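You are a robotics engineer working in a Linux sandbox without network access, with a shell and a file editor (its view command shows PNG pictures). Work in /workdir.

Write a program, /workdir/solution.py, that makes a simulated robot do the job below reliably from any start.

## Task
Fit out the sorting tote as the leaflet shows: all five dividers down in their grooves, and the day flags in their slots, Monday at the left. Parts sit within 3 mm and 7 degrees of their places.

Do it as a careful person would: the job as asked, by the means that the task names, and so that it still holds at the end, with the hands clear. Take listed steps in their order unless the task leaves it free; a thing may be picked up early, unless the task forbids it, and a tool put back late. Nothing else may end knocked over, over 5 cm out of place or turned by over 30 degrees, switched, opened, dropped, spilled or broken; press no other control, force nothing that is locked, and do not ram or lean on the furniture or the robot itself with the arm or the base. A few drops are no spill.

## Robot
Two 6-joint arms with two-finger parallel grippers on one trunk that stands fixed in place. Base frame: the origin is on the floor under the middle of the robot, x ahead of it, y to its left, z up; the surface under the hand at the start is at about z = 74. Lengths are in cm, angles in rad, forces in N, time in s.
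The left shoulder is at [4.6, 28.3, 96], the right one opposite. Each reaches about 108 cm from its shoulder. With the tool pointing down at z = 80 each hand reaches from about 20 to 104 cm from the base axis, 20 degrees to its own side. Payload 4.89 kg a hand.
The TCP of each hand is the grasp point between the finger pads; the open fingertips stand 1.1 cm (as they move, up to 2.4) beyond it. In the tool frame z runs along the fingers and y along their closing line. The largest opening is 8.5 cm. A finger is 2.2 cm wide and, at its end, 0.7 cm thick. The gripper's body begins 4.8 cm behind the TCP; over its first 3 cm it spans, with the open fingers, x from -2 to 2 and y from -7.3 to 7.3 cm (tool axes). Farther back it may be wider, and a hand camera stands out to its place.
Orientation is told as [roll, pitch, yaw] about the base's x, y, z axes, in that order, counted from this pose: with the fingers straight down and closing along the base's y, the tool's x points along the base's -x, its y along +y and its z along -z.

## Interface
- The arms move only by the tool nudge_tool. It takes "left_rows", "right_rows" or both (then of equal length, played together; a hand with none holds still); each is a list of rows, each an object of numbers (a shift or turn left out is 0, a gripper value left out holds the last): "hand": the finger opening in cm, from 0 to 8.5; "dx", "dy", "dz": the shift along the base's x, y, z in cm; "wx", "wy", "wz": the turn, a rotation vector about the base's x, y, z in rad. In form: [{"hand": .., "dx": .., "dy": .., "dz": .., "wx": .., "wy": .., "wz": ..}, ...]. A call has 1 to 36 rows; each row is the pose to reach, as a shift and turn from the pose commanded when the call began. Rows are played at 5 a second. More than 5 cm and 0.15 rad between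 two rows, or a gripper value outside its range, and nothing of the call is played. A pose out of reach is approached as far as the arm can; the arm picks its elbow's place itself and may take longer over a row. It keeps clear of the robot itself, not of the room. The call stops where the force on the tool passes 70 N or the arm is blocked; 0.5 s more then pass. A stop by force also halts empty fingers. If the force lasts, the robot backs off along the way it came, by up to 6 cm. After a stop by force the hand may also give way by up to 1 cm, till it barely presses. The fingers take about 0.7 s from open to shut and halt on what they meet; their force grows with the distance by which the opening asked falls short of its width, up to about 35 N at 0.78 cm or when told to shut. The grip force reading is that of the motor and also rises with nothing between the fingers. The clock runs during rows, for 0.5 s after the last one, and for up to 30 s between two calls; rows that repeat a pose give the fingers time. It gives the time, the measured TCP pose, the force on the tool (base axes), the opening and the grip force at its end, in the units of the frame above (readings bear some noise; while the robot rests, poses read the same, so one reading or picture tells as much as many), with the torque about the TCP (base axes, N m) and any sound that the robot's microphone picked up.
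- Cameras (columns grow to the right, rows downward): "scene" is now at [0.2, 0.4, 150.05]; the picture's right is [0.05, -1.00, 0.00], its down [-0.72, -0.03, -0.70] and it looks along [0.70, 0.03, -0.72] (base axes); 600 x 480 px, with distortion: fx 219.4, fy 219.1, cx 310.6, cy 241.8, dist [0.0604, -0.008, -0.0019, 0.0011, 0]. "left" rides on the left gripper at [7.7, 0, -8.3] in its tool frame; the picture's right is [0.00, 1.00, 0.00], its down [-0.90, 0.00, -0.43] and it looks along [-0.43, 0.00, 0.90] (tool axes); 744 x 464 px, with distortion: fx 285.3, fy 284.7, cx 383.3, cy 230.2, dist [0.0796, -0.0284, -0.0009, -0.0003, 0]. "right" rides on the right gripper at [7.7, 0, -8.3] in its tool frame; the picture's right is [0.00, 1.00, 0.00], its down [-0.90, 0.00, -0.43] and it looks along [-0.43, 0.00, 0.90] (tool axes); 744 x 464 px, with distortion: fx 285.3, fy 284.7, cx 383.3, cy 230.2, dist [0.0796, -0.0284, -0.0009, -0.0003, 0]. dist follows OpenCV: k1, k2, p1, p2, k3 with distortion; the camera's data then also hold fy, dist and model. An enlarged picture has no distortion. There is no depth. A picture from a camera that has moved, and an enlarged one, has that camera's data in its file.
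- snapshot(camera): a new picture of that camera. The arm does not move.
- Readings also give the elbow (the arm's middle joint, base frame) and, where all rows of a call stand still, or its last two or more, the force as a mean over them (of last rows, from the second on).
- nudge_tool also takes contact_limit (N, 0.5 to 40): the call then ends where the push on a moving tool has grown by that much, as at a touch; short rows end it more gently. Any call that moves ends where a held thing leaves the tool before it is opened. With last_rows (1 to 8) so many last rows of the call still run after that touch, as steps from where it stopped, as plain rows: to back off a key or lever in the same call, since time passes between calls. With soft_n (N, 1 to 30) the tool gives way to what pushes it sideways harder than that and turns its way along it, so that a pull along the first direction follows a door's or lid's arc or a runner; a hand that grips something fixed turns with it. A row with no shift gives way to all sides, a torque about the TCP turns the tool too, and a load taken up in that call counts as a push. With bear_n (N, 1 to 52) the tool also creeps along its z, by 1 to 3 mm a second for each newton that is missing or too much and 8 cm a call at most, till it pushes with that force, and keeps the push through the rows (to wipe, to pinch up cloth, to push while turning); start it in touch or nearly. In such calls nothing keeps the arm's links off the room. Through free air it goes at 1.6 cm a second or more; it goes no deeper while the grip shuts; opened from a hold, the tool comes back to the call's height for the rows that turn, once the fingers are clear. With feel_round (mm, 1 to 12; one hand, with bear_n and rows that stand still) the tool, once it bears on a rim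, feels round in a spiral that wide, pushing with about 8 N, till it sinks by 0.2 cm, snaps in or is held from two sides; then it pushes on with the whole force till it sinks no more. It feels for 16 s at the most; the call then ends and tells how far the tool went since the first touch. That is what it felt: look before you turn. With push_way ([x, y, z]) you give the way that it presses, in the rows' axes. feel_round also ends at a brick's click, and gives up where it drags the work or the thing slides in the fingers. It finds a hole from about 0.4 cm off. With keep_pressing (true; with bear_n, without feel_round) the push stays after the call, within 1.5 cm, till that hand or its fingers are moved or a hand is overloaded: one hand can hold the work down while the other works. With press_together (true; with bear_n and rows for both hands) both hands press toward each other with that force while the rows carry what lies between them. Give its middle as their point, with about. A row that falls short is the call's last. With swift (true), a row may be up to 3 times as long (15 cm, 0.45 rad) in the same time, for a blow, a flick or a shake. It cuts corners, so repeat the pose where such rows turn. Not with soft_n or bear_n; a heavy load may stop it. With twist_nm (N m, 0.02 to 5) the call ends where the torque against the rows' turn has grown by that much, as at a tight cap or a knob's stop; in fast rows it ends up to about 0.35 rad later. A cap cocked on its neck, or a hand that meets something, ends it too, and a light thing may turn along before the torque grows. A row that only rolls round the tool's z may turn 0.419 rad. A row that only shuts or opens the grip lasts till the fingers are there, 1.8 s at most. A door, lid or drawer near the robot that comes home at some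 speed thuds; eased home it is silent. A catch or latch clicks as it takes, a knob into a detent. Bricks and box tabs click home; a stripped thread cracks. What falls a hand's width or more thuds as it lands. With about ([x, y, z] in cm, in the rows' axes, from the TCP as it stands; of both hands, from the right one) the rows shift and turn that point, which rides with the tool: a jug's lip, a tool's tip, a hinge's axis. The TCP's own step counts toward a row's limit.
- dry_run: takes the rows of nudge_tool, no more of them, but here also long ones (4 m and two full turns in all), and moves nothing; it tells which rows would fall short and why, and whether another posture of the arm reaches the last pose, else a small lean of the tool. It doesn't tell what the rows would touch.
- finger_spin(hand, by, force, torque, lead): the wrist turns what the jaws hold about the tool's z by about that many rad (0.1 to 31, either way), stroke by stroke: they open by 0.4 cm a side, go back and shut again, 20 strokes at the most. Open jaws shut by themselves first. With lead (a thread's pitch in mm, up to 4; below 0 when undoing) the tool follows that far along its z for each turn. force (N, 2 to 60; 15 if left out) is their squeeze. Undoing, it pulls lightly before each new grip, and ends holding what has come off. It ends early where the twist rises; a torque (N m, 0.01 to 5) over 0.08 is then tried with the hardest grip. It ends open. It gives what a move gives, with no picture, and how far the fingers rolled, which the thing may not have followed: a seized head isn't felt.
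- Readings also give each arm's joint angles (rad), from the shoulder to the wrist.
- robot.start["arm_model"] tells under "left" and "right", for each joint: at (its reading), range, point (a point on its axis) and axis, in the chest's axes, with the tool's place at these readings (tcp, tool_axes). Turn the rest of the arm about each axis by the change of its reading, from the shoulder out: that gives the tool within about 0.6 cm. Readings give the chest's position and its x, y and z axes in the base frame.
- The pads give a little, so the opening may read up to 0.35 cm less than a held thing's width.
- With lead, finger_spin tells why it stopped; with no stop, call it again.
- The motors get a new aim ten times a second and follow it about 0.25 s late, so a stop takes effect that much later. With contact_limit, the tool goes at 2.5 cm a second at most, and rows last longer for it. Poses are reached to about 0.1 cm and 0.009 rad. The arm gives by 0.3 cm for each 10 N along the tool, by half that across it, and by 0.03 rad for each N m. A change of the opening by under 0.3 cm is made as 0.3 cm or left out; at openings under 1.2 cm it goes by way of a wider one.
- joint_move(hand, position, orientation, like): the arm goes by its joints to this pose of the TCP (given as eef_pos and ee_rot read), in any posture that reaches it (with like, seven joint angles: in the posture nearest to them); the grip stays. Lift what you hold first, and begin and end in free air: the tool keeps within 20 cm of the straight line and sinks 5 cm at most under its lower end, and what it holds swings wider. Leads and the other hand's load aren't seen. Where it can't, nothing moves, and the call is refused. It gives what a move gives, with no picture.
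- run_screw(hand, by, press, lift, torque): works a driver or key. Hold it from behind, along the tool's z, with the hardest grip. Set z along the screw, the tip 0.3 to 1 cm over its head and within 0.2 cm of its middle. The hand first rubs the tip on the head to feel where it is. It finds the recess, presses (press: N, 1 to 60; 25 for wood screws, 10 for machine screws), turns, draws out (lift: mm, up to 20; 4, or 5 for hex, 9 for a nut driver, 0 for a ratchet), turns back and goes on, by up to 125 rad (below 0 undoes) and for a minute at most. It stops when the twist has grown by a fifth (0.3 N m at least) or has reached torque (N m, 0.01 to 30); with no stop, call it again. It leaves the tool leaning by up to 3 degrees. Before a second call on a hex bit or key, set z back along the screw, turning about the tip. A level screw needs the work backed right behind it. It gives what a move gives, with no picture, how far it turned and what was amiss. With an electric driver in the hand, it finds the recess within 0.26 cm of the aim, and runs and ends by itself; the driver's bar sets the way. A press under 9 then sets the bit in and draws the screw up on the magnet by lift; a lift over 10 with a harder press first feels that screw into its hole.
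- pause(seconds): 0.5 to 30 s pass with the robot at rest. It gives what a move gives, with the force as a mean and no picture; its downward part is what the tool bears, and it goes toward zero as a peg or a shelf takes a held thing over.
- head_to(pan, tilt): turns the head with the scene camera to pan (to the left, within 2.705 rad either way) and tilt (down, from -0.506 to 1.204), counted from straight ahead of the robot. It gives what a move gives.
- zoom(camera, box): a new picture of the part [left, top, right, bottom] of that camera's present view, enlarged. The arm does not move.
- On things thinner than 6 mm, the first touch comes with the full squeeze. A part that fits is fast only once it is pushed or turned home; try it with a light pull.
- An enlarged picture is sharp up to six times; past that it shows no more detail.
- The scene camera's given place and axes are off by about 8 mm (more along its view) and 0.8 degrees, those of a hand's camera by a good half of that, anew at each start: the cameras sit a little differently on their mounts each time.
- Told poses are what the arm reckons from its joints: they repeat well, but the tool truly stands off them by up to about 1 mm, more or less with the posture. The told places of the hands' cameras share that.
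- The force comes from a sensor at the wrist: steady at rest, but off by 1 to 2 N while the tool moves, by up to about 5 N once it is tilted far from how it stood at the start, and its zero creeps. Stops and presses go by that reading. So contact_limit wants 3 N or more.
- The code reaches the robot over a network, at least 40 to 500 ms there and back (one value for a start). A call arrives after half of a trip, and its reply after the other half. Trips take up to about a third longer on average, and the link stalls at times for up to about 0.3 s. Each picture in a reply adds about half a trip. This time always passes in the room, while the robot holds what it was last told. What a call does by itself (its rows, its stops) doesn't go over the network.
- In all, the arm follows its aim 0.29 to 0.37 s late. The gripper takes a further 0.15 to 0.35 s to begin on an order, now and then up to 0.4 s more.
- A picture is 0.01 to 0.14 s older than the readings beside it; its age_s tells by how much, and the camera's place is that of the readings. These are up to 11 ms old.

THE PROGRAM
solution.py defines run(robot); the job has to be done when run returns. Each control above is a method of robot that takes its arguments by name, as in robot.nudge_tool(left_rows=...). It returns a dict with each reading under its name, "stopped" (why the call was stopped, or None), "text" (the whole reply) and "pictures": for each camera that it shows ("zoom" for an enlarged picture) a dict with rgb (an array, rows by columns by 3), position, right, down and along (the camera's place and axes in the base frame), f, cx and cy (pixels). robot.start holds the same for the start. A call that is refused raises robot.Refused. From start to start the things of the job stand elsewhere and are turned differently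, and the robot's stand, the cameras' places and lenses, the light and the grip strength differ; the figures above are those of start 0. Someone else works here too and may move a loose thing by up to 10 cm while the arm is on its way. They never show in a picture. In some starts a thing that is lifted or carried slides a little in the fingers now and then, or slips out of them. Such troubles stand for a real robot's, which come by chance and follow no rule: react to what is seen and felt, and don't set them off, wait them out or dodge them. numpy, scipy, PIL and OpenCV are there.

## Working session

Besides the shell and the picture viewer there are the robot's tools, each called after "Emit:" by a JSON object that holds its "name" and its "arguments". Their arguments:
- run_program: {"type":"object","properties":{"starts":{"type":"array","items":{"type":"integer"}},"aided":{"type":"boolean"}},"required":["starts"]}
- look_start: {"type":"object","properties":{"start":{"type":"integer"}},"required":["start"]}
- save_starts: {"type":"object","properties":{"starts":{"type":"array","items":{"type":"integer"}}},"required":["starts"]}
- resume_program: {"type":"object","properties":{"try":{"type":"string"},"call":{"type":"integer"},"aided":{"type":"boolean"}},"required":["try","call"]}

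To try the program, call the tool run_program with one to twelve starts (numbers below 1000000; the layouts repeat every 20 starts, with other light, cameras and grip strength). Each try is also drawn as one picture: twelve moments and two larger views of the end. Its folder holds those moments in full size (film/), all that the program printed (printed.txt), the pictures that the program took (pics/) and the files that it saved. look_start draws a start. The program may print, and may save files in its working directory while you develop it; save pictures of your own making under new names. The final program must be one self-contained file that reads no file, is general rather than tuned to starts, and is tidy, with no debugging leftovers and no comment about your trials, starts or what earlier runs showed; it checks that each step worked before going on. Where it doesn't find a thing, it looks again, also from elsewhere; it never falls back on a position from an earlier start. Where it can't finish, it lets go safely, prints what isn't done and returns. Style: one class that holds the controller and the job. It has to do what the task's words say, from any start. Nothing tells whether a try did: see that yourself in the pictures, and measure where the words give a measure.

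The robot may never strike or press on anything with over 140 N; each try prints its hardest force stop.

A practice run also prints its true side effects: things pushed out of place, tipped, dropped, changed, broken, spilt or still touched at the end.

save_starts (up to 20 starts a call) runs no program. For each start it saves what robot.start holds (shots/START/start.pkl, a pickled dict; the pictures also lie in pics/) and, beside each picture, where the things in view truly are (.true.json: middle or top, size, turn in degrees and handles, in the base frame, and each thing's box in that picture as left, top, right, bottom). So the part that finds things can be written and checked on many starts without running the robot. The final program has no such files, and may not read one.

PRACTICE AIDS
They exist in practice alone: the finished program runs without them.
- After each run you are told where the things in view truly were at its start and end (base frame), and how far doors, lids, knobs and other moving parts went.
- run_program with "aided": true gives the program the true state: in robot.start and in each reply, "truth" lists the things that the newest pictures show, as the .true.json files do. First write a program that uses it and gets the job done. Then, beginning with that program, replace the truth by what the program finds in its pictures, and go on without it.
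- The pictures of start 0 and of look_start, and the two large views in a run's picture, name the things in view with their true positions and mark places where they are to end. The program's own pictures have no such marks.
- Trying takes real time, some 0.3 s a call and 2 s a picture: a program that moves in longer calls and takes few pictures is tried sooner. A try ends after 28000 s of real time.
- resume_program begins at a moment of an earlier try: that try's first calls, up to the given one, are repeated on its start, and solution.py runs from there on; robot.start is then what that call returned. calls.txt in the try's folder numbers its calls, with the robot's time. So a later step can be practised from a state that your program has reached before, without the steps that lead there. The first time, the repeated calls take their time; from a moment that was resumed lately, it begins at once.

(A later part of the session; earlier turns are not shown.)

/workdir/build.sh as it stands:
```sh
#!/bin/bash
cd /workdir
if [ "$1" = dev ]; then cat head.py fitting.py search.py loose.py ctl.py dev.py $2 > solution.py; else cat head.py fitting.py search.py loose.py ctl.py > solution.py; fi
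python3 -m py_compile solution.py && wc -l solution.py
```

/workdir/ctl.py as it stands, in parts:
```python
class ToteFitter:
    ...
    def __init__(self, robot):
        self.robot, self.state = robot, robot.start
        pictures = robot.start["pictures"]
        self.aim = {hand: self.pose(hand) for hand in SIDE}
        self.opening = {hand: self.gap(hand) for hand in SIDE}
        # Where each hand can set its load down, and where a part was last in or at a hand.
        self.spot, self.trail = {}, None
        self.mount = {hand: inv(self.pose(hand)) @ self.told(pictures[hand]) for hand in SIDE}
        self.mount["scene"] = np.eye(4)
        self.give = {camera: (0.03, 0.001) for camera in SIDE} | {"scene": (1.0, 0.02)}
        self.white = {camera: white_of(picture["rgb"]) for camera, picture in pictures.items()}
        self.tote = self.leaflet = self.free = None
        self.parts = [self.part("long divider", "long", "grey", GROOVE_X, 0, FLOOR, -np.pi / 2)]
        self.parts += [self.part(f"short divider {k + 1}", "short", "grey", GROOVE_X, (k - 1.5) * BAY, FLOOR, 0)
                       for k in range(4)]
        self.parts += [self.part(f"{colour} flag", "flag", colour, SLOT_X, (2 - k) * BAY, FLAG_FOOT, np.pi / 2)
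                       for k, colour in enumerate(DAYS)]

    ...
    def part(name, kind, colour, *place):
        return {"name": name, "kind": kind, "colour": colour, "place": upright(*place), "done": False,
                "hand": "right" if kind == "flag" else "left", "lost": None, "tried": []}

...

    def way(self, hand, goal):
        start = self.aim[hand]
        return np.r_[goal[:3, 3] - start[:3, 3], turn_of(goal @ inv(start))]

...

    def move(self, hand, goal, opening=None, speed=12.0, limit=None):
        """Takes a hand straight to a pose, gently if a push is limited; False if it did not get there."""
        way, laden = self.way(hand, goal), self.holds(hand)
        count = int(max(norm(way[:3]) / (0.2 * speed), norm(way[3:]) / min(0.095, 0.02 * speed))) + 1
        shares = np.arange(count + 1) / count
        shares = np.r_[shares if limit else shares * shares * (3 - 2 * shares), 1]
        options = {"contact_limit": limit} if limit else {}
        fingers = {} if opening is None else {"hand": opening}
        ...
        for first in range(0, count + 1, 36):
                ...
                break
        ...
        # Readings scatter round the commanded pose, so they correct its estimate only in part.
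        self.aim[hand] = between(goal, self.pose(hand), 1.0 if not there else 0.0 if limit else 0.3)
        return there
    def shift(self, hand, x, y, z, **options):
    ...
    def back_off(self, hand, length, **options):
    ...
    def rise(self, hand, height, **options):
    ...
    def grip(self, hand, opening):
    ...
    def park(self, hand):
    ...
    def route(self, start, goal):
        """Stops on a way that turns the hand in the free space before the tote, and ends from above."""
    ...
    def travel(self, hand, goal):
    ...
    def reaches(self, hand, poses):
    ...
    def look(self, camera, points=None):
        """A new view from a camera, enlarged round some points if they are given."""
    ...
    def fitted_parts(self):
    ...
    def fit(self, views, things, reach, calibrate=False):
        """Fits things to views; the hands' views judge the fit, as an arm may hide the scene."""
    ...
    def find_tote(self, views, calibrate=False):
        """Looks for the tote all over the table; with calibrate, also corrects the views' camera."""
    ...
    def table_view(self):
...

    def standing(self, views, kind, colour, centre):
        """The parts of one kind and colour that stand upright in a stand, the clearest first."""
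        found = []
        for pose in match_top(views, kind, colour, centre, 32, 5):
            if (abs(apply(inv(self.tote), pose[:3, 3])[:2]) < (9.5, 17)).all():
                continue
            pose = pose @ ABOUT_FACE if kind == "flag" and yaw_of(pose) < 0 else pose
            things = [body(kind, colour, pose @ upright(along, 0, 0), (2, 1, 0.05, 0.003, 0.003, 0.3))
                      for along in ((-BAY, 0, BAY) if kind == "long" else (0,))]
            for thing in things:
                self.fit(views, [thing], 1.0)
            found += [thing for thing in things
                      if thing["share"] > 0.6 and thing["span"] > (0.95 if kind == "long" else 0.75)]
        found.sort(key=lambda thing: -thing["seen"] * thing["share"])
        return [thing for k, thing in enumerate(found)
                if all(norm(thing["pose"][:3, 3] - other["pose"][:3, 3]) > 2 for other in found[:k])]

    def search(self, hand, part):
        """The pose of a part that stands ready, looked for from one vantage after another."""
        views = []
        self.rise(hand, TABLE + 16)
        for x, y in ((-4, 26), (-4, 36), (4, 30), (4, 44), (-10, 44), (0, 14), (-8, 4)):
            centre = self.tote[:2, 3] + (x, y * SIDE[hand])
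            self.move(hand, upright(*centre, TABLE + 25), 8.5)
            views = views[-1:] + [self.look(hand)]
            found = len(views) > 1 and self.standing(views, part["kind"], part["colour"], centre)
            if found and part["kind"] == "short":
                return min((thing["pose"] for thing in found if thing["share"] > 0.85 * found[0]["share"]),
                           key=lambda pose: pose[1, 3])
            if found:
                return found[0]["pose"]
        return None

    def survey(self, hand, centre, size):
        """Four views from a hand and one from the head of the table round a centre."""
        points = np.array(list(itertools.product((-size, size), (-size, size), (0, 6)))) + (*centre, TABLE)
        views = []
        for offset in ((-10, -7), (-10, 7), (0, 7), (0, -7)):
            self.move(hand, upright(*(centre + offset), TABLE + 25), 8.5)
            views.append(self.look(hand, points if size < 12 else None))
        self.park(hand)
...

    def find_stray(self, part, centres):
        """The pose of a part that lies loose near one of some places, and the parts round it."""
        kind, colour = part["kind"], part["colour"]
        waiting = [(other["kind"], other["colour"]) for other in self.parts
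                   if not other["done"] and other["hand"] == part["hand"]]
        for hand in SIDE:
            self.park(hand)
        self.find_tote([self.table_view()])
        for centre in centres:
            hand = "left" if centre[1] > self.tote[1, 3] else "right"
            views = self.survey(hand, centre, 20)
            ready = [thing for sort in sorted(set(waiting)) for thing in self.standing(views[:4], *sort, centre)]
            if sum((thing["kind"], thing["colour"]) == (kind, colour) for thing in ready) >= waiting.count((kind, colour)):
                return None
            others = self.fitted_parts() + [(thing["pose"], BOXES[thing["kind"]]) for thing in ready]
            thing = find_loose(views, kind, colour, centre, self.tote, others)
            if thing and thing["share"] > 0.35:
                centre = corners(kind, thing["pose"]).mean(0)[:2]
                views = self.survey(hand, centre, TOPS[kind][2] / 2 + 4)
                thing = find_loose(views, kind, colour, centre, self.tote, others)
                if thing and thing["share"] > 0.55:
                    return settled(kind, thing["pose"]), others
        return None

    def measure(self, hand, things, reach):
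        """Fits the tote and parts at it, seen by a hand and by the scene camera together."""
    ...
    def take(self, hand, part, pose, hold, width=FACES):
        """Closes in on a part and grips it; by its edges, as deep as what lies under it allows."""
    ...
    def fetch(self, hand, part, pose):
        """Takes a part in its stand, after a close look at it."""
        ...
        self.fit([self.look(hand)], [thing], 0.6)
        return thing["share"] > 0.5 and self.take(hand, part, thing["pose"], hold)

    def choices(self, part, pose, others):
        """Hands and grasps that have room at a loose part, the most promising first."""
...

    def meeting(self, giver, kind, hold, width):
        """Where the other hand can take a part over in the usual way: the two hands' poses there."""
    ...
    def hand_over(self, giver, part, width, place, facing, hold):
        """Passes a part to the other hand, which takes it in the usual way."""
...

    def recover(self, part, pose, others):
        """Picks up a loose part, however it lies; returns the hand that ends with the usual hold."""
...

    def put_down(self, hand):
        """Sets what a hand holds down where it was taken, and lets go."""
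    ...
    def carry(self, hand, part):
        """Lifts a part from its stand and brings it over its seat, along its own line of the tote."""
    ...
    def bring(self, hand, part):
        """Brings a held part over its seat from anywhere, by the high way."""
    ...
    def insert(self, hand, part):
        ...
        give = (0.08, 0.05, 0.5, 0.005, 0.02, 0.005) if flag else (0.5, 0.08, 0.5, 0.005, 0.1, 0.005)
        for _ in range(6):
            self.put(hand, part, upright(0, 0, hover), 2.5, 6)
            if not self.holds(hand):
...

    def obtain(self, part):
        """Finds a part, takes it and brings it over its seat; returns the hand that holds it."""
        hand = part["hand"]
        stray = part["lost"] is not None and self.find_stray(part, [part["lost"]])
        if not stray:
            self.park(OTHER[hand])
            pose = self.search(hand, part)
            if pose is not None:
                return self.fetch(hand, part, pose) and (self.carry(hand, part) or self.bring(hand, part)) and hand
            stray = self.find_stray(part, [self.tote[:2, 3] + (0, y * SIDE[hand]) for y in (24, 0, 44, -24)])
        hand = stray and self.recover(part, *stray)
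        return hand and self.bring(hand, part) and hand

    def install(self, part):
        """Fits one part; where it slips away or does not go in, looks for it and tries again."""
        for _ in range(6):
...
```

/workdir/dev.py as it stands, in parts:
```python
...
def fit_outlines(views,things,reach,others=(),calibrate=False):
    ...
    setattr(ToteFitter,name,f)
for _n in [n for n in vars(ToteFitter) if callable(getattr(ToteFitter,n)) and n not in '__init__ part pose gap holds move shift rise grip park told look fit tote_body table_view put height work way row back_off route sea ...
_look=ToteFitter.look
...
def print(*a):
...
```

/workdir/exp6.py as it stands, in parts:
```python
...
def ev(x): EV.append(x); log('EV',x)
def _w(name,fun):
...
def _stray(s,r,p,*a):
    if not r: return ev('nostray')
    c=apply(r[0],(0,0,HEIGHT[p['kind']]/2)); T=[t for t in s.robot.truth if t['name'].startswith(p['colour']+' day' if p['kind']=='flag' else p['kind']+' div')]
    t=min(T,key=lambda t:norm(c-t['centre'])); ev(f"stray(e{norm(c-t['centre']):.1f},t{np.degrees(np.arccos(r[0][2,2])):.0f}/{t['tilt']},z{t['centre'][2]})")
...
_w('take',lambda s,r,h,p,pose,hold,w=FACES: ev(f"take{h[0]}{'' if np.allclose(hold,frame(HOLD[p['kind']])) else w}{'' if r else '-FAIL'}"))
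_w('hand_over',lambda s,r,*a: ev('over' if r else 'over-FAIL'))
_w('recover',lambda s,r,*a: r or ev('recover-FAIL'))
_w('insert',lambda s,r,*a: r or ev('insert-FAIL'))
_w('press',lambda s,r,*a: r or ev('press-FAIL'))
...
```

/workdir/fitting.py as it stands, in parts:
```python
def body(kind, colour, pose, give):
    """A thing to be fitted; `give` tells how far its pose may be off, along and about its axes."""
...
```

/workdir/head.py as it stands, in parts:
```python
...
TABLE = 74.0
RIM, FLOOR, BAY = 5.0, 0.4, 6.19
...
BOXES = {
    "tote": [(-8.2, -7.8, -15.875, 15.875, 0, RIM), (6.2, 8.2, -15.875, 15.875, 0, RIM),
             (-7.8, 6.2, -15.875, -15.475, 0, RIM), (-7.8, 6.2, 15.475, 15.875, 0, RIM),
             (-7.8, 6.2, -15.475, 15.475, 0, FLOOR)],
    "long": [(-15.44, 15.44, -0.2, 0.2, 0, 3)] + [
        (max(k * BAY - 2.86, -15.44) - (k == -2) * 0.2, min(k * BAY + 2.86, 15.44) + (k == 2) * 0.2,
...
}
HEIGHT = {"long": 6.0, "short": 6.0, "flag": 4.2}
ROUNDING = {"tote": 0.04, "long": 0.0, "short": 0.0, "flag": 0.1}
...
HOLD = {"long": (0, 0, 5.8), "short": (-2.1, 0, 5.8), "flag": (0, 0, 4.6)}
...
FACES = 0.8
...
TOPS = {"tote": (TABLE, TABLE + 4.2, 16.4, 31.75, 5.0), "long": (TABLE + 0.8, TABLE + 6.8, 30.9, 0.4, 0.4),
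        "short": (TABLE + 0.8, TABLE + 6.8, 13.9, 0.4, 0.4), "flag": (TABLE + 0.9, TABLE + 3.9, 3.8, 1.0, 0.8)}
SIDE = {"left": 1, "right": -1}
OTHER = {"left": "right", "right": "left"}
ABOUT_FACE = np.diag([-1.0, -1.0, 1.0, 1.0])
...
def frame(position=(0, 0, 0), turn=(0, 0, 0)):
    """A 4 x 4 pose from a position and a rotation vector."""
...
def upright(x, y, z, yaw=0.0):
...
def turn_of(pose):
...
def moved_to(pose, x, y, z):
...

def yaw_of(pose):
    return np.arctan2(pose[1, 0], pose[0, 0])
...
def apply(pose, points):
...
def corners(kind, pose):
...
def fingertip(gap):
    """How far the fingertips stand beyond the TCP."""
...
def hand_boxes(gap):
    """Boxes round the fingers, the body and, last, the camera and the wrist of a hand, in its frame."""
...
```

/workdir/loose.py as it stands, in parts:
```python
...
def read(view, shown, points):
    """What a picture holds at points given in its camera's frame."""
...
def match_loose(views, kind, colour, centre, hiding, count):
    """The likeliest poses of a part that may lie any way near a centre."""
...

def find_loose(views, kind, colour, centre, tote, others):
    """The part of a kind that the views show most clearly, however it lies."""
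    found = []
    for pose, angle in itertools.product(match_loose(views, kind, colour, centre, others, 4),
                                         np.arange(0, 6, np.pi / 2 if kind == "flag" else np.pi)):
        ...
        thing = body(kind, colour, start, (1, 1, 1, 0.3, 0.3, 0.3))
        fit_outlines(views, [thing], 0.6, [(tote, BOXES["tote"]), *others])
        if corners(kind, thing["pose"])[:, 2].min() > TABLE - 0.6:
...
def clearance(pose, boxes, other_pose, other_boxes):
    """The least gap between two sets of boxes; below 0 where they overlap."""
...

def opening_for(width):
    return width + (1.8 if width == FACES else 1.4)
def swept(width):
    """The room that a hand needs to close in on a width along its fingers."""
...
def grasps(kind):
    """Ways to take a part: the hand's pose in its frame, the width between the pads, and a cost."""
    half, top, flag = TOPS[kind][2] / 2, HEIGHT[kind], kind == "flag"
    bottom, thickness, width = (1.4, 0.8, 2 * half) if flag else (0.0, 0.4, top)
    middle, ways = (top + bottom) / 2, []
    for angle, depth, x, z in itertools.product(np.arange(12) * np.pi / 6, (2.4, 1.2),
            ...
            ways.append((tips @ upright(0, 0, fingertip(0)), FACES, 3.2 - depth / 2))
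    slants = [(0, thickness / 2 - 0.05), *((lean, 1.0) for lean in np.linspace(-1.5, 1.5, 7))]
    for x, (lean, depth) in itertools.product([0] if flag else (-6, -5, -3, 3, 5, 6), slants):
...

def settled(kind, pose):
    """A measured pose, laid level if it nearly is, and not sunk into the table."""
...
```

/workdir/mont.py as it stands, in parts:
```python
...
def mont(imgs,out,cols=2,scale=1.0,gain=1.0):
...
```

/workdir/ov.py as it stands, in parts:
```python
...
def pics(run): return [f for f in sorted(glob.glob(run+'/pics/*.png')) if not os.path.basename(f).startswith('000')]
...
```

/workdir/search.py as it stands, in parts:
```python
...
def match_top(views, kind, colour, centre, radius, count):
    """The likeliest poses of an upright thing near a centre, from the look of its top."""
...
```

```bash
cd /workdir && python3 - <<'EOF'
s=open('ctl.py').read()
def rep(a,b,cnt=1):
    global s
    assert s.count(a)>=1,a
    s=s.replace(a,b)
def between_(a,b,new):
    global s
    i=s.index(a); j=s.index(b,i); s=s[:i]+new+s[j:]
rep('''        self.tote = self.leaflet = self.free = None
''','''        self.tote = self.leaflet = self.free = None
        self.stock = {hand: [] for hand in SIDE}
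''')
rep('''"hand": "right" if kind == "flag" else "left", "lost": None, "tried": []}''','''"hand": "right" if kind == "flag" else "left", "home": None, "lost": None, "tried": []}''')
rep('''    def move(self, hand, goal, opening=None, speed=12.0, limit=None):''','''    def move(self, hand, goal, opening=None, speed=12.0, limit=None, bear=None):''')
rep('''options = {"contact_limit": limit} if limit else {}''','''options = {"contact_limit": limit} if limit else {"bear_n": bear} if bear else {}''')
rep('''1.0 if not there else 0.0 if limit else 0.3)''','''1.0 if bear or not there else 0.0 if limit else 0.3)''')
between_('    def standing(self','    def survey(','''    def standing(self, views, kind, colour, centre):
        """The parts of one kind and colour that stand upright in a stand, the clearest first."""
        found = []
        for pose in match_top(views, kind, colour, centre, 32, 5):
            if (abs(apply(inv(self.tote), pose[:3, 3])[:2]) < (9.5, 17)).all():
                continue
            pose = pose @ ABOUT_FACE if kind == "flag" and yaw_of(pose) < 0 else pose
            for along in (-BAY, 0, BAY) if kind == "long" else (0,):
                thing = body(kind, colour, pose @ upright(along, 0, 0), IN_STAND)
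                self.fit(views, [thing], 1.0)
                if thing["share"] > 0.6 and thing["span"] > (0.95 if kind == "long" else 0.75):
                    found.append(thing)
        return sorted(found, key=lambda thing: -thing["seen"] * thing["share"])

    def take_stock(self, hand, views, centre):
        """Notes where the parts that are still to be fitted stand in a hand's stand."""
        sorts = {(part["kind"], part["colour"]) for part in self.parts if part["hand"] == hand and not part["done"]}
        for sort in sorted(sorts, reverse=True):
            for thing in reversed(self.standing(views, *sort, centre)):
                self.stock[hand] = [old for old in self.stock[hand] if apart(old["pose"], thing["pose"]) > 2] + [thing]

    def search(self, hand, part):
        """The pose of a part that stands ready, looked for from one vantage after another."""
        views = []
        self.rise(hand, TABLE + 16)
        for x, y in ((-4, 26), (-4, 36), (4, 30), (4, 44), (-10, 44), (0, 14), (-8, 4)):
            centre = self.tote[:2, 3] + (x, y * SIDE[hand])
            self.move(hand, upright(*centre, TABLE + 25), 8.5)
            views = views[-1:] + [self.look(hand)]
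            found = len(views) > 1 and self.standing(views, part["kind"], part["colour"], centre)
            if found:
                self.take_stock(hand, views, centre)
                clear = [thing for thing in found if thing["share"] > 0.85 * found[0]["share"]]
                nearest = min(clear, key=lambda thing: thing["pose"][1, 3])
                return (nearest if part["kind"] == "short" else found[0])["pose"]
        return None

    def obstacles(self):
        """Poses and boxes of the tote, the stands and the parts in them."""
        found = [(self.tote, BOXES["tote"]), *self.fitted_parts()]
        for hand, stock in self.stock.items():
            if stock:
                places = apply(inv(stock[0]["pose"]), [thing["pose"][:3, 3] for thing in stock])
                middle = stock[0]["pose"] @ frame((places.min(0) + places.max(0)) / 2)
                found.append((upright(*middle[:2, 3], TABLE, yaw_of(middle)), STANDS[hand]))
                found += [(thing["pose"], BOXES[thing["kind"]]) for thing in stock if "taken" not in thing]
        return found

''')
between_('    def find_stray(self','    def measure(','''    def find_stray(self, part, centres):
        """The pose of a part that lies loose near one of some places; None if it is back in its stand."""
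        kind, colour = part["kind"], part["colour"]
        for hand in SIDE:
            self.park(hand)
        self.find_tote([self.table_view()])
        for centre in centres:
            hand, around = self.nearer(centre), self.obstacles()
            views = self.survey(hand, centre, 20)
            if part["home"] is not None:
                thing = body(kind, colour, part["home"], IN_STAND)
                fit_outlines(views, [thing], 1.0, around)
                if thing["share"] > 0.65 and thing["seen"] > 100:
                    return None
            thing = find_loose(views, kind, colour, centre, around)
            if thing and thing["share"] > 0.35:
                centre = middle_of(kind, thing["pose"])[:2]
                thing = find_loose(self.survey(hand, centre, TOPS[kind][2] / 2 + 4), kind, colour, centre, around)
                if thing and thing["share"] > 0.55:
                    return settled(kind, thing["pose"])
        return None

''')
rep('''    def way(self, hand, goal):''','''    def nearer(self, place):
        return "left" if place[1] > self.tote[1, 3] else "right"

    def way(self, hand, goal):''')
rep('''        return thing["share"] > 0.5 and self.take(hand, part, thing["pose"], hold)
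''','''        if not (thing["share"] > 0.5 and self.take(hand, part, thing["pose"], hold)):
            return False
        part["home"] = thing["pose"]
        min(self.stock[hand], key=lambda old: apart(old["pose"], pose))["taken"] = True
        return True
''')
between_('    def choices(self','    def meeting(','''    def choices(self, part, pose, around):
        """Hands and grasps that have room at a loose part, the most promising first."""
        found = []
        for facing, (hold, width, cost) in itertools.product((pose, pose @ ABOUT_FACE), grasps(part["kind"])):
            goal = facing @ hold
            tried = any(apart(old, goal) < 1 and norm(turn_of(inv(old) @ goal)) < 0.3 for old in part["tried"])
            space = goal[2, 2] > 0.5 and not tried and room(goal, swept(width), around)
            if space > 0.1:
                cost += np.arccos(min(goal[2, 2], 1)) + 0.25 * abs(turn_of(goal)[2]) - min(space, 1)
                found += [(cost + (hand != self.nearer(goal[:, 3])), hand, facing, hold, width) for hand in SIDE]
        return [choice[1:] for choice in sorted(found, key=lambda choice: choice[0])]

    def drag(self, part, pose, around):
        """Slides a part that leaves the fingers no room into the open, bearing on its top."""
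        hand = self.nearer(pose[:, 3])
        for touch, end in slides(part["kind"], pose, around, self.tote[:2, 3]):
            if self.reaches(hand, [touch, end]):
                self.grip(hand, 0.0)
                if self.travel(hand, touch @ upright(0, 0, 3)) and not self.move(
                        hand, touch @ upright(0, 0, -1.5), speed=2, limit=4):
                    self.move(hand, moved_to(end, *end[:2, 3], self.aim[hand][2, 3]), speed=2.5, bear=7)
                self.back_off(hand, 5, speed=4)
                self.trail = self.aim[hand][:2, 3]
                return

''')
between_('    def recover(self','    def put_down(','''    def recover(self, part, pose):
        """Picks up a loose part, however it lies; returns the hand that ends with the usual hold."""
        around = [*self.obstacles(), self.leaflet, (frame(), [(0, 200, -200, 200, 0, TABLE - 0.3)])]
        for hand, facing, hold, width in self.choices(part, pose, around)[:60]:
            goal, usual = facing @ hold, np.allclose(hold, frame(HOLD[part["kind"]]))
            ready = goal @ upright(0, 0, 8)
            meeting = self.reaches(hand, [*self.route(self.aim[hand], ready), goal]) and (
                usual or self.meeting(hand, part["kind"], hold, width))
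            if not meeting:
                continue
            if not (self.travel(hand, ready) and self.take(hand, part, facing, hold, width)):
                part["tried"].append(goal)
            elif self.shift(hand, 0, 0, 7, speed=2.5, limit=15):
                return hand if usual else self.hand_over(hand, part, width, *meeting) and OTHER[hand]
            return None
        self.drag(part, pose, around)
        return None

''')
between_('    def obtain(self','    def install(','''    def obtain(self, part):
        """Finds a part, takes it and brings it over its seat; returns the hand that holds it."""
        hand = part["hand"]
        stray = None if part["lost"] is None else self.find_stray(part, [part["lost"]])
        if stray is None:
            self.park(OTHER[hand])
            pose = self.search(hand, part)
            if pose is not None:
                return self.fetch(hand, part, pose) and (self.carry(hand, part) or self.bring(hand, part)) and hand
            part["home"] = None
            stray = self.find_stray(part, [self.tote[:2, 3] + (0, y * SIDE[hand]) for y in (24, 0, 44, -24)])
        hand = stray is not None and self.recover(part, stray)
        return hand and self.bring(hand, part) and hand

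''')
rep('''        for _ in range(6):
            hand = self.obtain(part)''','''        for _ in range(8):
            hand = self.obtain(part)''')
open('ctl.py','w').write(s)

s=open('loose.py').read()
rep('''def find_loose(views, kind, colour, centre, tote, others):
    """The part of a kind that the views show most clearly, however it lies."""
    found = []
    for pose, angle in itertools.product(match_loose(views, kind, colour, centre, others, 4),''','''def find_loose(views, kind, colour, centre, around):
    """The part of a kind that the views show most clearly among other things, however it lies."""
    found, parts = [], [thing for thing in around if any(thing[1] is BOXES[other] for other in HEIGHT)]
    for pose, angle in itertools.product(match_loose(views, kind, colour, centre, parts, 4),''')
rep('''[(tote, BOXES["tote"]), *others])''','around)')
rep('''def opening_for(width):''','''def room(pose, boxes, around):
    return min(clearance(pose, boxes, *thing) for thing in around)


def opening_for(width):''')
rep('''    bottom, thickness, width = (1.4, 0.8, 2 * half) if flag else (0.0, 0.4, top)
''','''    bottom, width = (1.4, 2 * half) if flag else (0.0, top)
''')
rep('(0, thickness / 2 - 0.05)','(0, BOXES[kind][0][3] - 0.05)')
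s=s[:s.index('def settled(')]+'''def middle_of(kind, pose):
    return apply(pose, (0, 0, 2.8 if kind == "flag" else 3.0))


def levelled(kind, pose):
    """The pose of a part when it is turned about its middle till it lies level."""
    normal, middle = pose[:3, 1] * np.copysign(1, pose[2, 1]), middle_of(kind, pose)
    return frame(middle, Rotation.align_vectors([(0, 0, 1)], [normal])[0].as_rotvec()) @ frame(-middle) @ pose


def settled(kind, pose):
    """A measured pose, laid level if it nearly is, and not sunk into the table."""
    if norm(corners(kind, levelled(kind, pose)) - corners(kind, pose), axis=1).max() < 0.3:
        pose = levelled(kind, pose)
    return upright(0, 0, max(TABLE - corners(kind, pose)[:, 2].min(), 0)) @ pose


def slides(kind, pose, around, tote):
    """First and last poses of shut fingers that slide a part to where a pinch has room, the least first."""
    middle, heights, shut = middle_of(kind, pose), corners(kind, pose)[:, 2], hand_boxes(0)
    flat = levelled(kind, pose)
    flat[2, 3] += heights.min() - corners(kind, flat)[:, 2].min() + 0.4
    pinches = [(facing @ hold, swept(width)) for facing in (flat, flat @ ABOUT_FACE)
               for hold, width, _ in grasps(kind) if width > FACES and (facing @ hold)[2, 2] > 0.99]
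    top = min(middle[2] + BOXES[kind][0][3] / max(abs(pose[2, 1]), 0.01), heights.max()) + fingertip(0)
    touches = [upright(*apply(flat @ frame(apply(inv(pose), middle)), (x, 0, z))[:2], top, yaw)
               for x, z in ((0, 0), (0.9, 0), (-0.9, 0), (0, 0.9), (0, -0.9))
               for yaw in (0, 0.5, -0.5, 1, -1, 1.5, -1.5)]
    touches = [touch for touch in touches if room(touch, shut, around) > 0.1]
    tight, reach = min(room(pose, BOXES[kind], around), 0.15) - 0.05, np.arange(-9, 10, 1.5)
    moves = itertools.product(reach, reach, (0, 0.5, -0.5, 1, -1, 1.5, -1.5) if kind != "long" else (0,))
    for x, y, yaw in sorted(moves, key=lambda move: np.hypot(*move[:2]) + 2 * abs(move[2]))[1:]:
        steps = [upright(*middle + share * np.array([x, y, 0]), share * yaw) @ frame(-middle)
                 for share in np.linspace(1, 0.125, 8)]
        on_table = (x >= 0 or middle[0] + x > tote[0] - 9) and (
            abs(middle[1] + y - tote[1]) <= max(abs(middle[1] - tote[1]), 36))
        if (touches and on_table and all(room(step @ pose, BOXES[kind], around) > tight for step in steps)
                and any(room(steps[0] @ goal, boxes, around) > 0.6 for goal, boxes in pinches)):
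            for touch in touches:
                if all(room(step @ touch, shut, around) > 0.1 for step in steps):
                    yield touch, steps[0] @ touch
                    break
'''
open('loose.py','w').write(s)

s=open('head.py').read()
rep('''HEIGHT = {"long"''','''# The stand at each hand, in the frame of its parts: the tray, taken a little low, and two rails.
STANDS = {"left": [(-6, 6, -9.5, 9.5, 0, 0.5), (-6, -3, -9.5, 9.5, 0, 2.4), (3, 6, -9.5, 9.5, 0, 2.4)],
          "right": [(-9, 9, -5, 5, 0, 0.5), (-9, 9, -5, -3, 0, 2.3), (-9, 9, 3, 5, 0, 2.3)]}
# How far a part in its stand may be off a first guess, along and about its axes.
IN_STAND = (2, 1, 0.05, 0.003, 0.003, 0.3)
HEIGHT = {"long"''')
rep('''def yaw_of(pose):''','''def apart(one, other):
    return norm(one[:3, 3] - other[:3, 3])


def yaw_of(pose):''')
open('head.py','w').write(s)

s=open('dev.py').read()
rep("way row back_off","way row nearer obstacles take_stock standing back_off")
open('dev.py','w').write(s)
s=open('exp6.py').read()
rep("""    if not r: return ev('nostray')
""","""    if r is None: return ev('nostray')
    r=[r]; STRAYS.append(dict(part=dict(p),pose=r[0],around=s.obstacles(),leaflet=s.leaflet,tote=s.tote)); pickle.dump(STRAYS,open('strays.pkl','wb'))
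""")
rep("EV=[]","EV=[]; STRAYS=[]")
rep("_w('hand_over'","_w('drag',lambda s,r,*a: ev('drag'))\n_w('hand_over'")
rep("_w('recover',lambda s,r,*a: r or ev('recover-FAIL'))\n","")
open('exp6.py','w').write(s)
EOF
./build.sh dev exp6.py && cat > t_sl.py <<'EOF'
import time
exec(open('head.py').read()); exec(open('fitting.py').read()); exec(open('search.py').read()); exec(open('loose.py').read())
np.set_printoptions(precision=2,suppress=True)
def flat(x,y,z,yaw,k='flag'): return upright(x,y,z,np.radians(yaw))@frame(turn=(np.pi/2,0,0))@upright(0,0,-2.1 if k=='flag' else -3)
tab=(frame(), [(0, 200, -200, 200, 0, TABLE - 0.3)])
for tote,stand,p in (((64.1,5.3,-6),(57.8,-22.9,-91),(58.5,-26.9,75.2,-51)),((62.5,.9,-11),(68.8,-28.2,-70),(60.7,-18.6,74.4,-125)),((64.5,-3.9,-5),(64.8,-32,-95),(58.3,-21.7,74.4,178)),((64.5,-3.9,-5),(64.8,-32,-95),(58.3,-21.7,74.4,-2))):
    T=upright(*tote[:2],74,np.radians(tote[2])); around=[(T,BOXES['tote']),(upright(*stand[:2],74,np.radians(stand[2])),STANDS['right']),tab]
    t=time.time(); r=next(slides('flag',flat(*p),around,T[:2,3]),None)
    print(round(time.time()-t,1),r and (r[0][:3,3],r[1][:3,3]-r[0][:3,3],yaw_of(r[0]),yaw_of(r[1])))
EOF
python3 t_sl.py
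```

```text
1240 solution.py
0.4 None
0.1 (array([ 60.13, -18.2 ,  77.2 ]), array([0., 0., 0.]), np.float64(-1.4999999999999998), np.float64(-2.5))
0.2 (array([ 58.29, -21.9 ,  77.2 ]), array([-0.73, -5.61,  0.  ]), np.float64(1.4999999999999998), np.float64(2.5))
0.2 (array([ 58.28, -22.4 ,  77.2 ]), array([-1.5, -4.5,  0. ]), np.float64(1.0), np.float64(1.9999999999999998))
```

```bash
cd /workdir && python3 - <<'EOF'
s=open('loose.py').read()
a='''    tight, reach = min(room(pose, BOXES[kind], around), 0.15) - 0.05, np.arange(-9, 10, 1.5)
'''
assert a in s
s=s.replace(a,'''    tight = np.clip(room(pose, BOXES[kind], around), -0.15, 0) - 0.2
    reach = [0, *(sign * length for length in (0.7, 1.5, 3, 4.5, 6, 9) for sign in (1, -1))]
''')
open('loose.py','w').write(s)
EOF
sed -i 's/(58.5,-26.9,75.2,-51)),/(58.5,-26.9,75.2,-51)),((64.1,5.3,-6),(57.8,-22.9,-91),(58.2,-26.9,75.2,129)),/' t_sl.py; python3 t_sl.py; ./build.sh dev exp6.py
```

```text
0.1 (array([ 57.96, -27.34,  78.  ]), array([0., 0., 0.]), np.float64(0.0), np.float64(-0.5))
0.1 (array([ 58.74, -26.46,  78.  ]), array([-0.7,  0. ,  0. ]), np.float64(0.0), np.float64(-0.5))
0.1 (array([ 60.13, -18.2 ,  77.2 ]), array([0., 0., 0.]), np.float64(-1.4999999999999998), np.float64(-2.5))
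0.4 (array([ 58.29, -21.9 ,  77.2 ]), array([-0.73, -5.61,  0.  ]), np.float64(1.4999999999999998), np.float64(2.5))
0.4 (array([ 58.28, -22.4 ,  77.2 ]), array([-1.5, -4.5,  0. ]), np.float64(1.0), np.float64(1.9999999999999998))
1241 solution.py
```

Emit:
{"name": "run_program", "arguments": {"starts": [1,16,18,3,7,12], "aided": true}}

```text
start 1: the program ran to its end; ended at 1014 s after 508 calls; force stops 0; side effects: none; picture: runs/015_start1/film.png
truly, at the start (base frame, cm): sorting tote middle [64.9, 5.1, 76.5], turned -95.0 degrees; long divider middle [77.6, 44.0, 77.8], turned 1.0 degrees; short divider middle [77.7, 40.0, 77.8], turned 1.0 degrees; short divider middle [77.7, 36.0, 77.8], turned 1.0 degrees; short divider middle [77.8, 32.0, 77.8], turned 1.0 degrees; short divider middle [77.8, 28.0, 77.8], turned 1.0 degrees; red day flag middle [61.8, -19.9, 77.0], turned -91.0 degrees; orange day flag middle [53.8, -22.8, 77.0], turned -91.0 degrees; yellow day flag middle [61.7, -26.1, 77.0], turned -91.0 degrees; green day flag middle [53.6, -29.0, 77.0], turned -91.0 degrees; purple day flag middle [53.9, -16.6, 77.0], turned -91.0 degrees; flag stand middle [57.8, -22.9, 75.1], turned -91.0 degrees; divider stand middle [77.7, 36.0, 75.2], turned -89.0 degrees; return label middle [55.9, -49.5, 81.5], turned -90.0 degrees; label feeder middle [59.9, -49.5, 77.7], turned -90.0 degrees; leaflet middle [85.0, 3.4, 88.2], turned -91.0 degrees
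truly, at the end (base frame, cm): sorting tote middle [64.2, 5.3, 76.5], turned -95.0 degrees; long divider middle [63.4, 5.3, 77.4], turned -95.0 degrees; short divider middle [63.6, 8.4, 77.4], turned -5.0 degrees; short divider middle [64.2, 14.6, 77.4], turned -6.0 degrees; short divider middle [62.5, -3.9, 77.4], turned -5.0 degrees; short divider middle [63.0, 2.2, 77.4], turned -5.0 degrees; red day flag middle [72.5, 16.9, 79.7], turned -95.0 degrees; orange day flag middle [71.9, 10.7, 79.7], turned -95.0 degrees; yellow day flag middle [71.4, 4.6, 79.7], turned -95.0 degrees; green day flag middle [70.8, -1.6, 79.7], turned -95.0 degrees; purple day flag middle [70.2, -7.8, 79.7], turned 85.0 degrees; return label middle [55.9, -49.5, 81.5], turned -90.0 degrees; label feeder middle [59.9, -49.5, 77.7], turned -90.0 degrees; charger box middle [43.3, -49.5, 75.0], turned -94.0 degrees; folded orange t-shirt middle [43.4, 62.7, 77.0], turned -89.0 degrees; earphone box middle [33.3, -49.5, 74.9], turned -87.0 degrees
truly, parts that move: brown mailer left inner wall turns from 90 (shut) to 0 (open) degrees: 0 at the start, 0 to 0 on the way, 0 at the end
sh1 drop11 takel stray(e0.2,t4/4,z77.5) takel True
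sh3 drop18 takel stray(e0.2,t10/10,z78.2) takel True
yeg drop10 taker stray(e0.3,t0/0,z78.4) taker True
pug drop20 taker stray(e0.8,t180/166,z76.5) taker3.8 takel over True
The tote is fitted out.
real 1513 cpu 56

start 16: the program ran to its end; ended at 504 s after 220 calls; force stops 0; side effects: none; picture: runs/015_start16/film.png
truly, at the start (base frame, cm): sorting tote middle [63.7, 1.7, 76.5], turned -100.0 degrees; long divider middle [72.2, 38.8, 77.8], turned 9.0 degrees; short divider middle [72.9, 34.9, 77.8], turned 9.0 degrees; short divider middle [73.5, 30.9, 77.8], turned 9.0 degrees; short divider middle [74.1, 27.0, 77.8], turned 9.0 degrees; short divider middle [74.7, 23.0, 77.8], turned 9.0 degrees; red day flag middle [71.5, -24.0, 77.0], turned -70.0 degrees; orange day flag middle [65.0, -29.6, 77.0], turned -70.0 degrees; yellow day flag middle [73.6, -29.8, 77.0], turned -70.0 degrees; green day flag middle [67.1, -35.4, 77.0], turned -70.0 degrees; purple day flag middle [62.9, -23.7, 77.0], turned -70.0 degrees; flag stand middle [68.8, -28.2, 75.1], turned -70.0 degrees; divider stand middle [73.5, 30.9, 75.2], turned -81.0 degrees; return label middle [55.9, -54.5, 81.5], turned -90.0 degrees; label feeder middle [59.9, -54.5, 77.7], turned -90.0 degrees; leaflet middle [86.1, -5.2, 88.2], turned -90.0 degrees
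truly, at the end (base frame, cm): sorting tote middle [63.8, 1.9, 76.5], turned -100.0 degrees; long divider middle [63.0, 2.0, 77.4], turned -100.0 degrees; short divider middle [72.9, 34.9, 77.8], turned 9.0 degrees; short divider middle [73.5, 30.9, 77.8], turned 9.0 degrees; short divider middle [65.2, 20.1, 77.6], turned -21.0 degrees; short divider middle [74.6, 23.2, 77.8], turned 9.0 degrees; red day flag middle [71.5, -24.0, 77.0], turned -70.0 degrees; orange day flag middle [65.0, -29.6, 77.0], turned -70.0 degrees; yellow day flag middle [73.6, -29.8, 77.0], turned -70.0 degrees; green day flag middle [67.1, -35.4, 77.0], turned -70.0 degrees; purple day flag middle [62.9, -23.7, 77.0], turned -70.0 degrees; return label middle [55.9, -54.5, 81.5], turned -90.0 degrees; folded orange t-shirt middle [43.4, 57.7, 77.0], turned -89.0 degrees; label feeder middle [59.9, -54.5, 77.7], turned -90.0 degrees; charger box middle [43.3, -54.5, 75.0], turned -94.0 degrees; folded orange t-shirt middle [43.9, 58.2, 75.0], turned -91.0 degrees
truly, parts that move: brown mailer left inner wall turns from 90 (shut) to 0 (open) degrees: 0 at the start, 0 to 0 on the way, 0 at the end
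sh1 drop21 takel stray(e0.1,t55/55,z77.6) drag stray(e0.1,t55/55,z77.6) drag stray(e0.1,t55/55,z77.6) drag stray(e0.1,t55/55,z77.6) drag stray(e0.1,t55/55,z77.6) drag stray(e0.1,t55/55,z77.6) drag stray(e0.1,t55/55,z77.6) drag False
Not done: short divider 1, short divider 2, short divider 3, short divider 4, red flag, orange flag, yellow flag, green flag, purple flag
real 768 cpu 83

start 18: the program ran to its end; ended at 1299 s after 676 calls; force stops 0; side effects: none; picture: runs/015_start18/film.png
truly, at the start (base frame, cm): sorting tote middle [65.3, -4.2, 76.5], turned -95.0 degrees; long divider middle [69.3, 34.0, 77.8], turned 0.0 degrees; short divider middle [69.3, 30.0, 77.8], turned 0.0 degrees; short divider middle [69.3, 26.0, 77.8], turned 0.0 degrees; short divider middle [69.3, 22.0, 77.8], turned 0.0 degrees; short divider middle [69.3, 18.0, 77.8], turned 0.0 degrees; red day flag middle [69.0, -29.3, 77.0], turned -95.0 degrees; orange day flag middle [60.8, -31.7, 77.0], turned -95.0 degrees; yellow day flag middle [68.5, -35.4, 77.0], turned -95.0 degrees; green day flag middle [60.3, -37.8, 77.0], turned -95.0 degrees; purple day flag middle [61.3, -25.5, 77.0], turned -95.0 degrees; divider stand middle [69.3, 26.0, 75.2], turned -90.0 degrees; flag stand middle [64.8, -32.0, 75.1], turned -95.0 degrees; return label middle [55.9, -59.5, 81.5], turned -90.0 degrees; label feeder middle [59.9, -59.5, 77.7], turned -90.0 degrees; leaflet middle [86.3, -9.3, 88.2], turned -89.0 degrees
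truly, at the end (base frame, cm): sorting tote middle [64.6, -4.0, 76.5], turned -95.0 degrees; long divider middle [63.8, -3.9, 77.4], turned -95.0 degrees; short divider middle [64.5, 5.3, 77.4], turned -5.0 degrees; short divider middle [64.0, -0.8, 77.4], turned -5.0 degrees; short divider middle [63.5, -7.0, 77.4], turned -5.0 degrees; short divider middle [63.0, -13.2, 77.4], turned -5.0 degrees; red day flag middle [72.8, 7.7, 79.7], turned -95.0 degrees; orange day flag middle [72.3, 1.5, 79.7], turned -95.0 degrees; yellow day flag middle [71.8, -4.6, 79.7], turned -95.0 degrees; green day flag middle [71.2, -10.8, 79.7], turned 85.0 degrees; purple day flag middle [70.7, -16.9, 79.7], turned -95.0 degrees; return label middle [55.9, -59.5, 81.5], turned -90.0 degrees; folded orange t-shirt middle [43.4, 52.7, 77.0], turned -89.0 degrees; folded orange t-shirt middle [43.9, 53.2, 75.0], turned -91.0 degrees; label feeder middle [59.9, -59.5, 77.7], turned -90.0 degrees; charger box middle [43.3, -59.5, 75.0], turned -94.0 degrees
truly, parts that move: brown mailer left lid wing turns from 90 (shut) to 0 (open) degrees: 0 at the start, 0 to 0 on the way, 0 at the end
sh1 drop9 takel stray(e0.1,t0/0,z77.8) takel True
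sh3 takel nostray takel True
sh4 drop11 takel stray(e0.1,t6/6,z77.7) takel True
grg drop12 taker stray(e0.1,t90/90,z74.4) taker3.8 over-FAIL stray(e0.1,t90/90,z74.4) taker3.8 over-FAIL stray(e0.2,t90/90,z74.4) taker3.8 takel over True
pug drop10 taker stray(e0.2,t90/90,z74.4) drag stray(e0.1,t90/90,z74.4) taker3.8 takel over True
The tote is fitted out.
real 1851 cpu 88

start 3: the program ran to its end; ended at 510 s after 260 calls; force stops 0; side effects: none; picture: runs/015_start3/film.png
truly, at the start (base frame, cm): sorting tote middle [64.8, -1.2, 76.5], turned -89.0 degrees; long divider middle [70.4, 37.4, 77.8], turned -2.0 degrees; short divider middle [70.2, 33.4, 77.8], turned -2.0 degrees; short divider middle [70.1, 29.4, 77.8], turned -2.0 degrees; short divider middle [69.9, 25.4, 77.8], turned -2.0 degrees; short divider middle [69.8, 21.4, 77.8], turned -2.0 degrees; red day flag middle [65.3, -25.5, 77.0], turned -59.0 degrees; orange day flag middle [60.0, -32.3, 77.0], turned -59.0 degrees; yellow day flag middle [68.5, -30.8, 77.0], turned -59.0 degrees; green day flag middle [63.2, -37.6, 77.0], turned -59.0 degrees; purple day flag middle [56.8, -27.0, 77.0], turned -59.0 degrees; flag stand middle [63.5, -30.2, 75.1], turned -59.0 degrees; return label middle [55.9, -54.5, 81.5], turned -90.0 degrees; label feeder middle [59.9, -54.5, 77.7], turned -90.0 degrees; leaflet middle [85.7, -9.9, 88.2], turned -89.0 degrees; charger box middle [43.3, -54.5, 75.0], turned -94.0 degrees
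truly, at the end (base frame, cm): sorting tote middle [64.6, -1.3, 76.5], turned -89.0 degrees; long divider middle [63.9, -1.2, 77.4], turned -89.0 degrees; short divider middle [70.2, 34.2, 77.8], turned -2.0 degrees; short divider middle [63.4, 17.7, 74.2], turned 0.0 degrees; short divider middle [69.9, 26.2, 77.8], turned -2.0 degrees; short divider middle [64.0, -10.6, 77.4], turned 1.0 degrees; red day flag middle [65.3, -25.5, 77.0], turned -59.0 degrees; orange day flag middle [60.0, -32.3, 77.0], turned -59.0 degrees; yellow day flag middle [68.5, -30.8, 77.0], turned -59.0 degrees; green day flag middle [63.2, -37.6, 77.0], turned -59.0 degrees; purple day flag middle [56.8, -27.0, 77.0], turned -59.0 degrees; return label middle [55.9, -54.5, 81.5], turned -90.0 degrees; folded orange t-shirt middle [43.4, 57.7, 77.0], turned -89.0 degrees; label feeder middle [59.9, -54.5, 77.7], turned -90.0 degrees; charger box middle [43.3, -54.5, 75.0], turned -94.0 degrees; folded orange t-shirt middle [43.9, 58.2, 75.0], turned -91.0 degrees
sh2 drop19 takel stray(e0.2,t50/54,z75.9) drag stray(e0.0,t90/90,z74.2) drag stray(e0.0,t90/90,z74.2) drag stray(e0.0,t90/90,z74.2) drag stray(e0.0,t90/90,z74.2) drag stray(e0.0,t90/90,z74.2) drag stray(e0.0,t90/90,z74.2) drag False
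Not done: short divider 2, short divider 3, short divider 4, red flag, orange flag, yellow flag, green flag, purple flag
real 804 cpu 76

start 7: the program ran to its end; ended at 824 s after 408 calls; force stops 0; side effects: none; picture: runs/015_start7/film.png
truly, at the start (base frame, cm): sorting tote middle [68.9, -4.6, 76.5], turned -104.0 degrees; long divider middle [75.2, 35.0, 77.8], turned 0.0 degrees; short divider middle [75.2, 31.0, 77.8], turned 0.0 degrees; short divider middle [75.2, 27.0, 77.8], turned 0.0 degrees; short divider middle [75.1, 23.0, 77.8], turned 0.0 degrees; short divider middle [75.1, 19.0, 77.8], turned 0.0 degrees; red day flag middle [79.5, -31.1, 77.0], turned -94.0 degrees; orange day flag middle [71.3, -33.6, 77.0], turned -94.0 degrees; yellow day flag middle [79.1, -37.3, 77.0], turned -94.0 degrees; green day flag middle [70.9, -39.8, 77.0], turned -94.0 degrees; purple day flag middle [71.7, -27.4, 77.0], turned -94.0 degrees; divider stand middle [75.2, 27.0, 75.2], turned -90.0 degrees; flag stand middle [75.3, -33.9, 75.1], turned -94.0 degrees; return label middle [60.9, -59.5, 81.5], turned -90.0 degrees; leaflet middle [90.7, -5.6, 88.2], turned -90.0 degrees; label feeder middle [64.9, -59.5, 77.7], turned -90.0 degrees
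truly, at the end (base frame, cm): sorting tote middle [68.5, -4.5, 76.5], turned -104.0 degrees; long divider middle [67.7, -4.3, 77.4], turned -104.0 degrees; short divider middle [75.2, 31.1, 77.8], turned 0.0 degrees; short divider middle [67.5, 15.2, 75.4], turned -11.0 degrees; short divider middle [66.9, -7.3, 77.4], turned -14.0 degrees; short divider middle [65.4, -13.3, 77.4], turned -14.0 degrees; red day flag middle [79.5, -31.1, 77.0], turned -94.0 degrees; orange day flag middle [71.3, -33.6, 77.0], turned -94.0 degrees; yellow day flag middle [79.1, -37.3, 77.0], turned -94.0 degrees; green day flag middle [70.9, -39.8, 77.0], turned -94.0 degrees; purple day flag middle [71.7, -27.4, 77.0], turned -94.0 degrees; folded orange t-shirt middle [48.4, 52.7, 77.0], turned -89.0 degrees; folded orange t-shirt middle [48.9, 53.2, 75.0], turned -91.0 degrees; return label middle [60.9, -59.5, 81.5], turned -90.0 degrees; charger box middle [48.3, -59.5, 75.0], turned -94.0 degrees; earphone box middle [38.3, -59.5, 74.9], turned -87.0 degrees
truly, parts that move: brown mailer left inner wall turns from 90 (shut) to 0 (open) degrees: 0 at the start, 0 to 0 on the way, 0 at the end
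lor drop12 takel stray(e0.1,t3/3,z77.7) takel True
sh3 drop21 takel stray(e0.1,t65/65,z75.5) drag stray(e0.2,t63/63,z75.5) drag stray(e0.1,t64/64,z75.5) drag stray(e0.1,t65/65,z75.4) drag stray(e0.2,t64/64,z75.5) drag stray(e0.3,t64/65,z75.4) drag stray(e0.1,t63/63,z75.5) drag False
Not done: short divider 3, short divider 4, red flag, orange flag, yellow flag, green flag, purple flag
real 1201 cpu 84

start 12: the program ran to its end; ended at 1434 s after 661 calls; force stops 0; side effects: sorter long on the floor; picture: runs/015_start12/film.png
truly, at the start (base frame, cm): sorting tote middle [57.9, 3.3, 76.5], turned -84.0 degrees; long divider middle [65.0, 43.7, 77.8], turned -4.0 degrees; short divider middle [64.7, 39.7, 77.8], turned -4.0 degrees; short divider middle [64.5, 35.8, 77.8], turned -4.0 degrees; short divider middle [64.2, 31.8, 77.8], turned -4.0 degrees; short divider middle [63.9, 27.8, 77.8], turned -4.0 degrees; red day flag middle [63.0, -22.8, 77.0], turned -89.0 degrees; orange day flag middle [55.0, -26.0, 77.0], turned -89.0 degrees; yellow day flag middle [63.1, -29.0, 77.0], turned -89.0 degrees; green day flag middle [55.2, -32.2, 77.0], turned -89.0 degrees; purple day flag middle [54.9, -19.8, 77.0], turned -89.0 degrees; divider stand middle [64.5, 35.8, 75.2], turned -94.0 degrees; return label middle [50.9, -49.5, 81.5], turned -90.0 degrees; label feeder middle [54.9, -49.5, 77.7], turned -90.0 degrees; flag stand middle [59.0, -26.0, 75.1], turned -89.0 degrees; leaflet middle [78.4, -6.6, 88.2], turned -92.0 degrees
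truly, at the end (base frame, cm): sorting tote middle [57.9, 3.3, 76.5], turned -84.0 degrees; long divider middle [29.0, 30.1, 0.2], turned -123.0 degrees; short divider middle [64.7, 39.5, 77.8], turned -4.0 degrees; short divider middle [64.5, 35.8, 77.8], turned -4.0 degrees; short divider middle [64.2, 31.8, 77.8], turned -4.0 degrees; short divider middle [63.9, 27.8, 77.8], turned -4.0 degrees; red day flag middle [63.0, -22.8, 77.0], turned -89.0 degrees; orange day flag middle [55.0, -26.0, 77.0], turned -89.0 degrees; yellow day flag middle [63.1, -29.0, 77.0], turned -89.0 degrees; green day flag middle [55.2, -32.2, 77.0], turned -89.0 degrees; purple day flag middle [54.9, -19.8, 77.0], turned -89.0 degrees; return label middle [50.9, -49.5, 81.5], turned -90.0 degrees; label feeder middle [54.9, -49.5, 77.7], turned -90.0 degrees; charger box middle [38.3, -49.5, 75.0], turned -94.0 degrees; folded orange t-shirt middle [38.3, 62.7, 77.0], turned -89.0 degrees; divider stand middle [64.5, 35.8, 75.2], turned -94.0 degrees
lor drop16 takel nostray nostray nostray nostray nostray nostray nostray nostray nostray nostray nostray nostray nostray nostray False
Not done: long divider, short divider 1, short divider 2, short divider 3, short divider 4, red flag, orange flag, yellow flag, green flag, purple flag
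real 1999 cpu 381
```

```bash
cd /workdir && python3 - <<'EOF'
from ov import *
ims=[]
for r in ('16','3','7'):
    P=pics('runs/015_start'+r); ims.append((cv2.imread(P[-1])[...,::-1].copy(),r))
mont(ims,'v/m.jpg',3,.62,1.2)
EOF
for r in 16 3 7; do grep -c "reach " runs/015_start$r/log.txt; grep "^> choices" runs/015_start$r/log.txt | cut -c1-45 | uniq -c; done; L=runs/015_start7/log.txt;  n=$(grep -n "^> drag" $L | head -1 | cut -d: -f1); sed -n "$((n-12)),$((n))p" $L | grep "#" | tail -4 | sed 's/ T\[.*gap/ gap/' | cut -c1-150;  L=runs/015_start18/log.txt; n=$(grep -n "EV over-FAIL" $L | head -1 | cut -d: -f1); sed -n "$((n-8)),$((n-1))p" $L | sed 's/ F\[.*gap/ gap/' | cut -c1-190
```

```text
0
      7 > choices short divider 1 = list0 held [2.07 
1
      7 > choices short divider 2 = list0 held [2.14 
8
      1 > choices long divider = list152 held [0.00 0
      7 > choices short divider 3 = list0 held [2.10 
  #199 t393.9 l n10 d(0.01,0.00,-12.89)  cl -> [74.16, 14.09, 81.11] [0.001, 0.0, -0.003] F[-0.3, 0.0, -0.6] gap0.0  
  #200 t396.5 l n13 d(-0.00,-0.00,-4.50)  cl4 -> [74.21, 14.08, 78.34] [0.001, 0.0, -0.003] F[0.1, 0.0, 0.8] gap0.0 STOP  the force on the tool change
  #201 t400.0 l n14 d(-6.06,1.50,0.00)  cl -> [68.22, 15.45, 78.38] [-0.004, -0.005, 0.002] F[2.0, -1.9, 6.7] gap0.0  
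  #202 t402.4 l n8 d(-0.03,0.02,5.00)  cl -> [68.03, 15.57, 83.03] [-0.002, 0.002, 0.002] F[0.0, 0.0, -0.4] gap0.0  
    TRUE green day flag [54.5, -26.1, 102.8] yaw -90.0 tilt 87 [102.3, 103.3] was [55.0, -48.6, 103.1] -20.0
  #410 t770.9 r n20 d(-0.00,21.80,-0.00)  cl -> [55.25, -4.26, 105.03] [0.001, -0.791, 1.567] gap3.81  
    TRUE green day flag [55.2, -3.1, 102.7] yaw 0.0 tilt 41 [100.8, 104.6] was [54.5, -26.1, 102.8] -90.0
  #411 t772.0 r n2 d(0.00,0.00,-0.01)  cl -> [55.25, -4.26, 105.04] [0.0, -0.782, 1.567] gap3.81  
  #412 t773.2 r n2 d(0.00,0.00,-0.01)  cl -> [55.25, -4.26, 105.04] [0.0, -0.782, 1.567] gap3.81  
> travel  = True 
  #413 t780.0 l n35 d(4.29,-40.54,11.97) 2.6 cl -> [52.14, 7.43, 111.45] [0.785, 0.049, 2.995] gap2.59  
> hand_over green flag = False held [-2.82 -0.00 -1.93 | 1.571 0.000 1.571]
```

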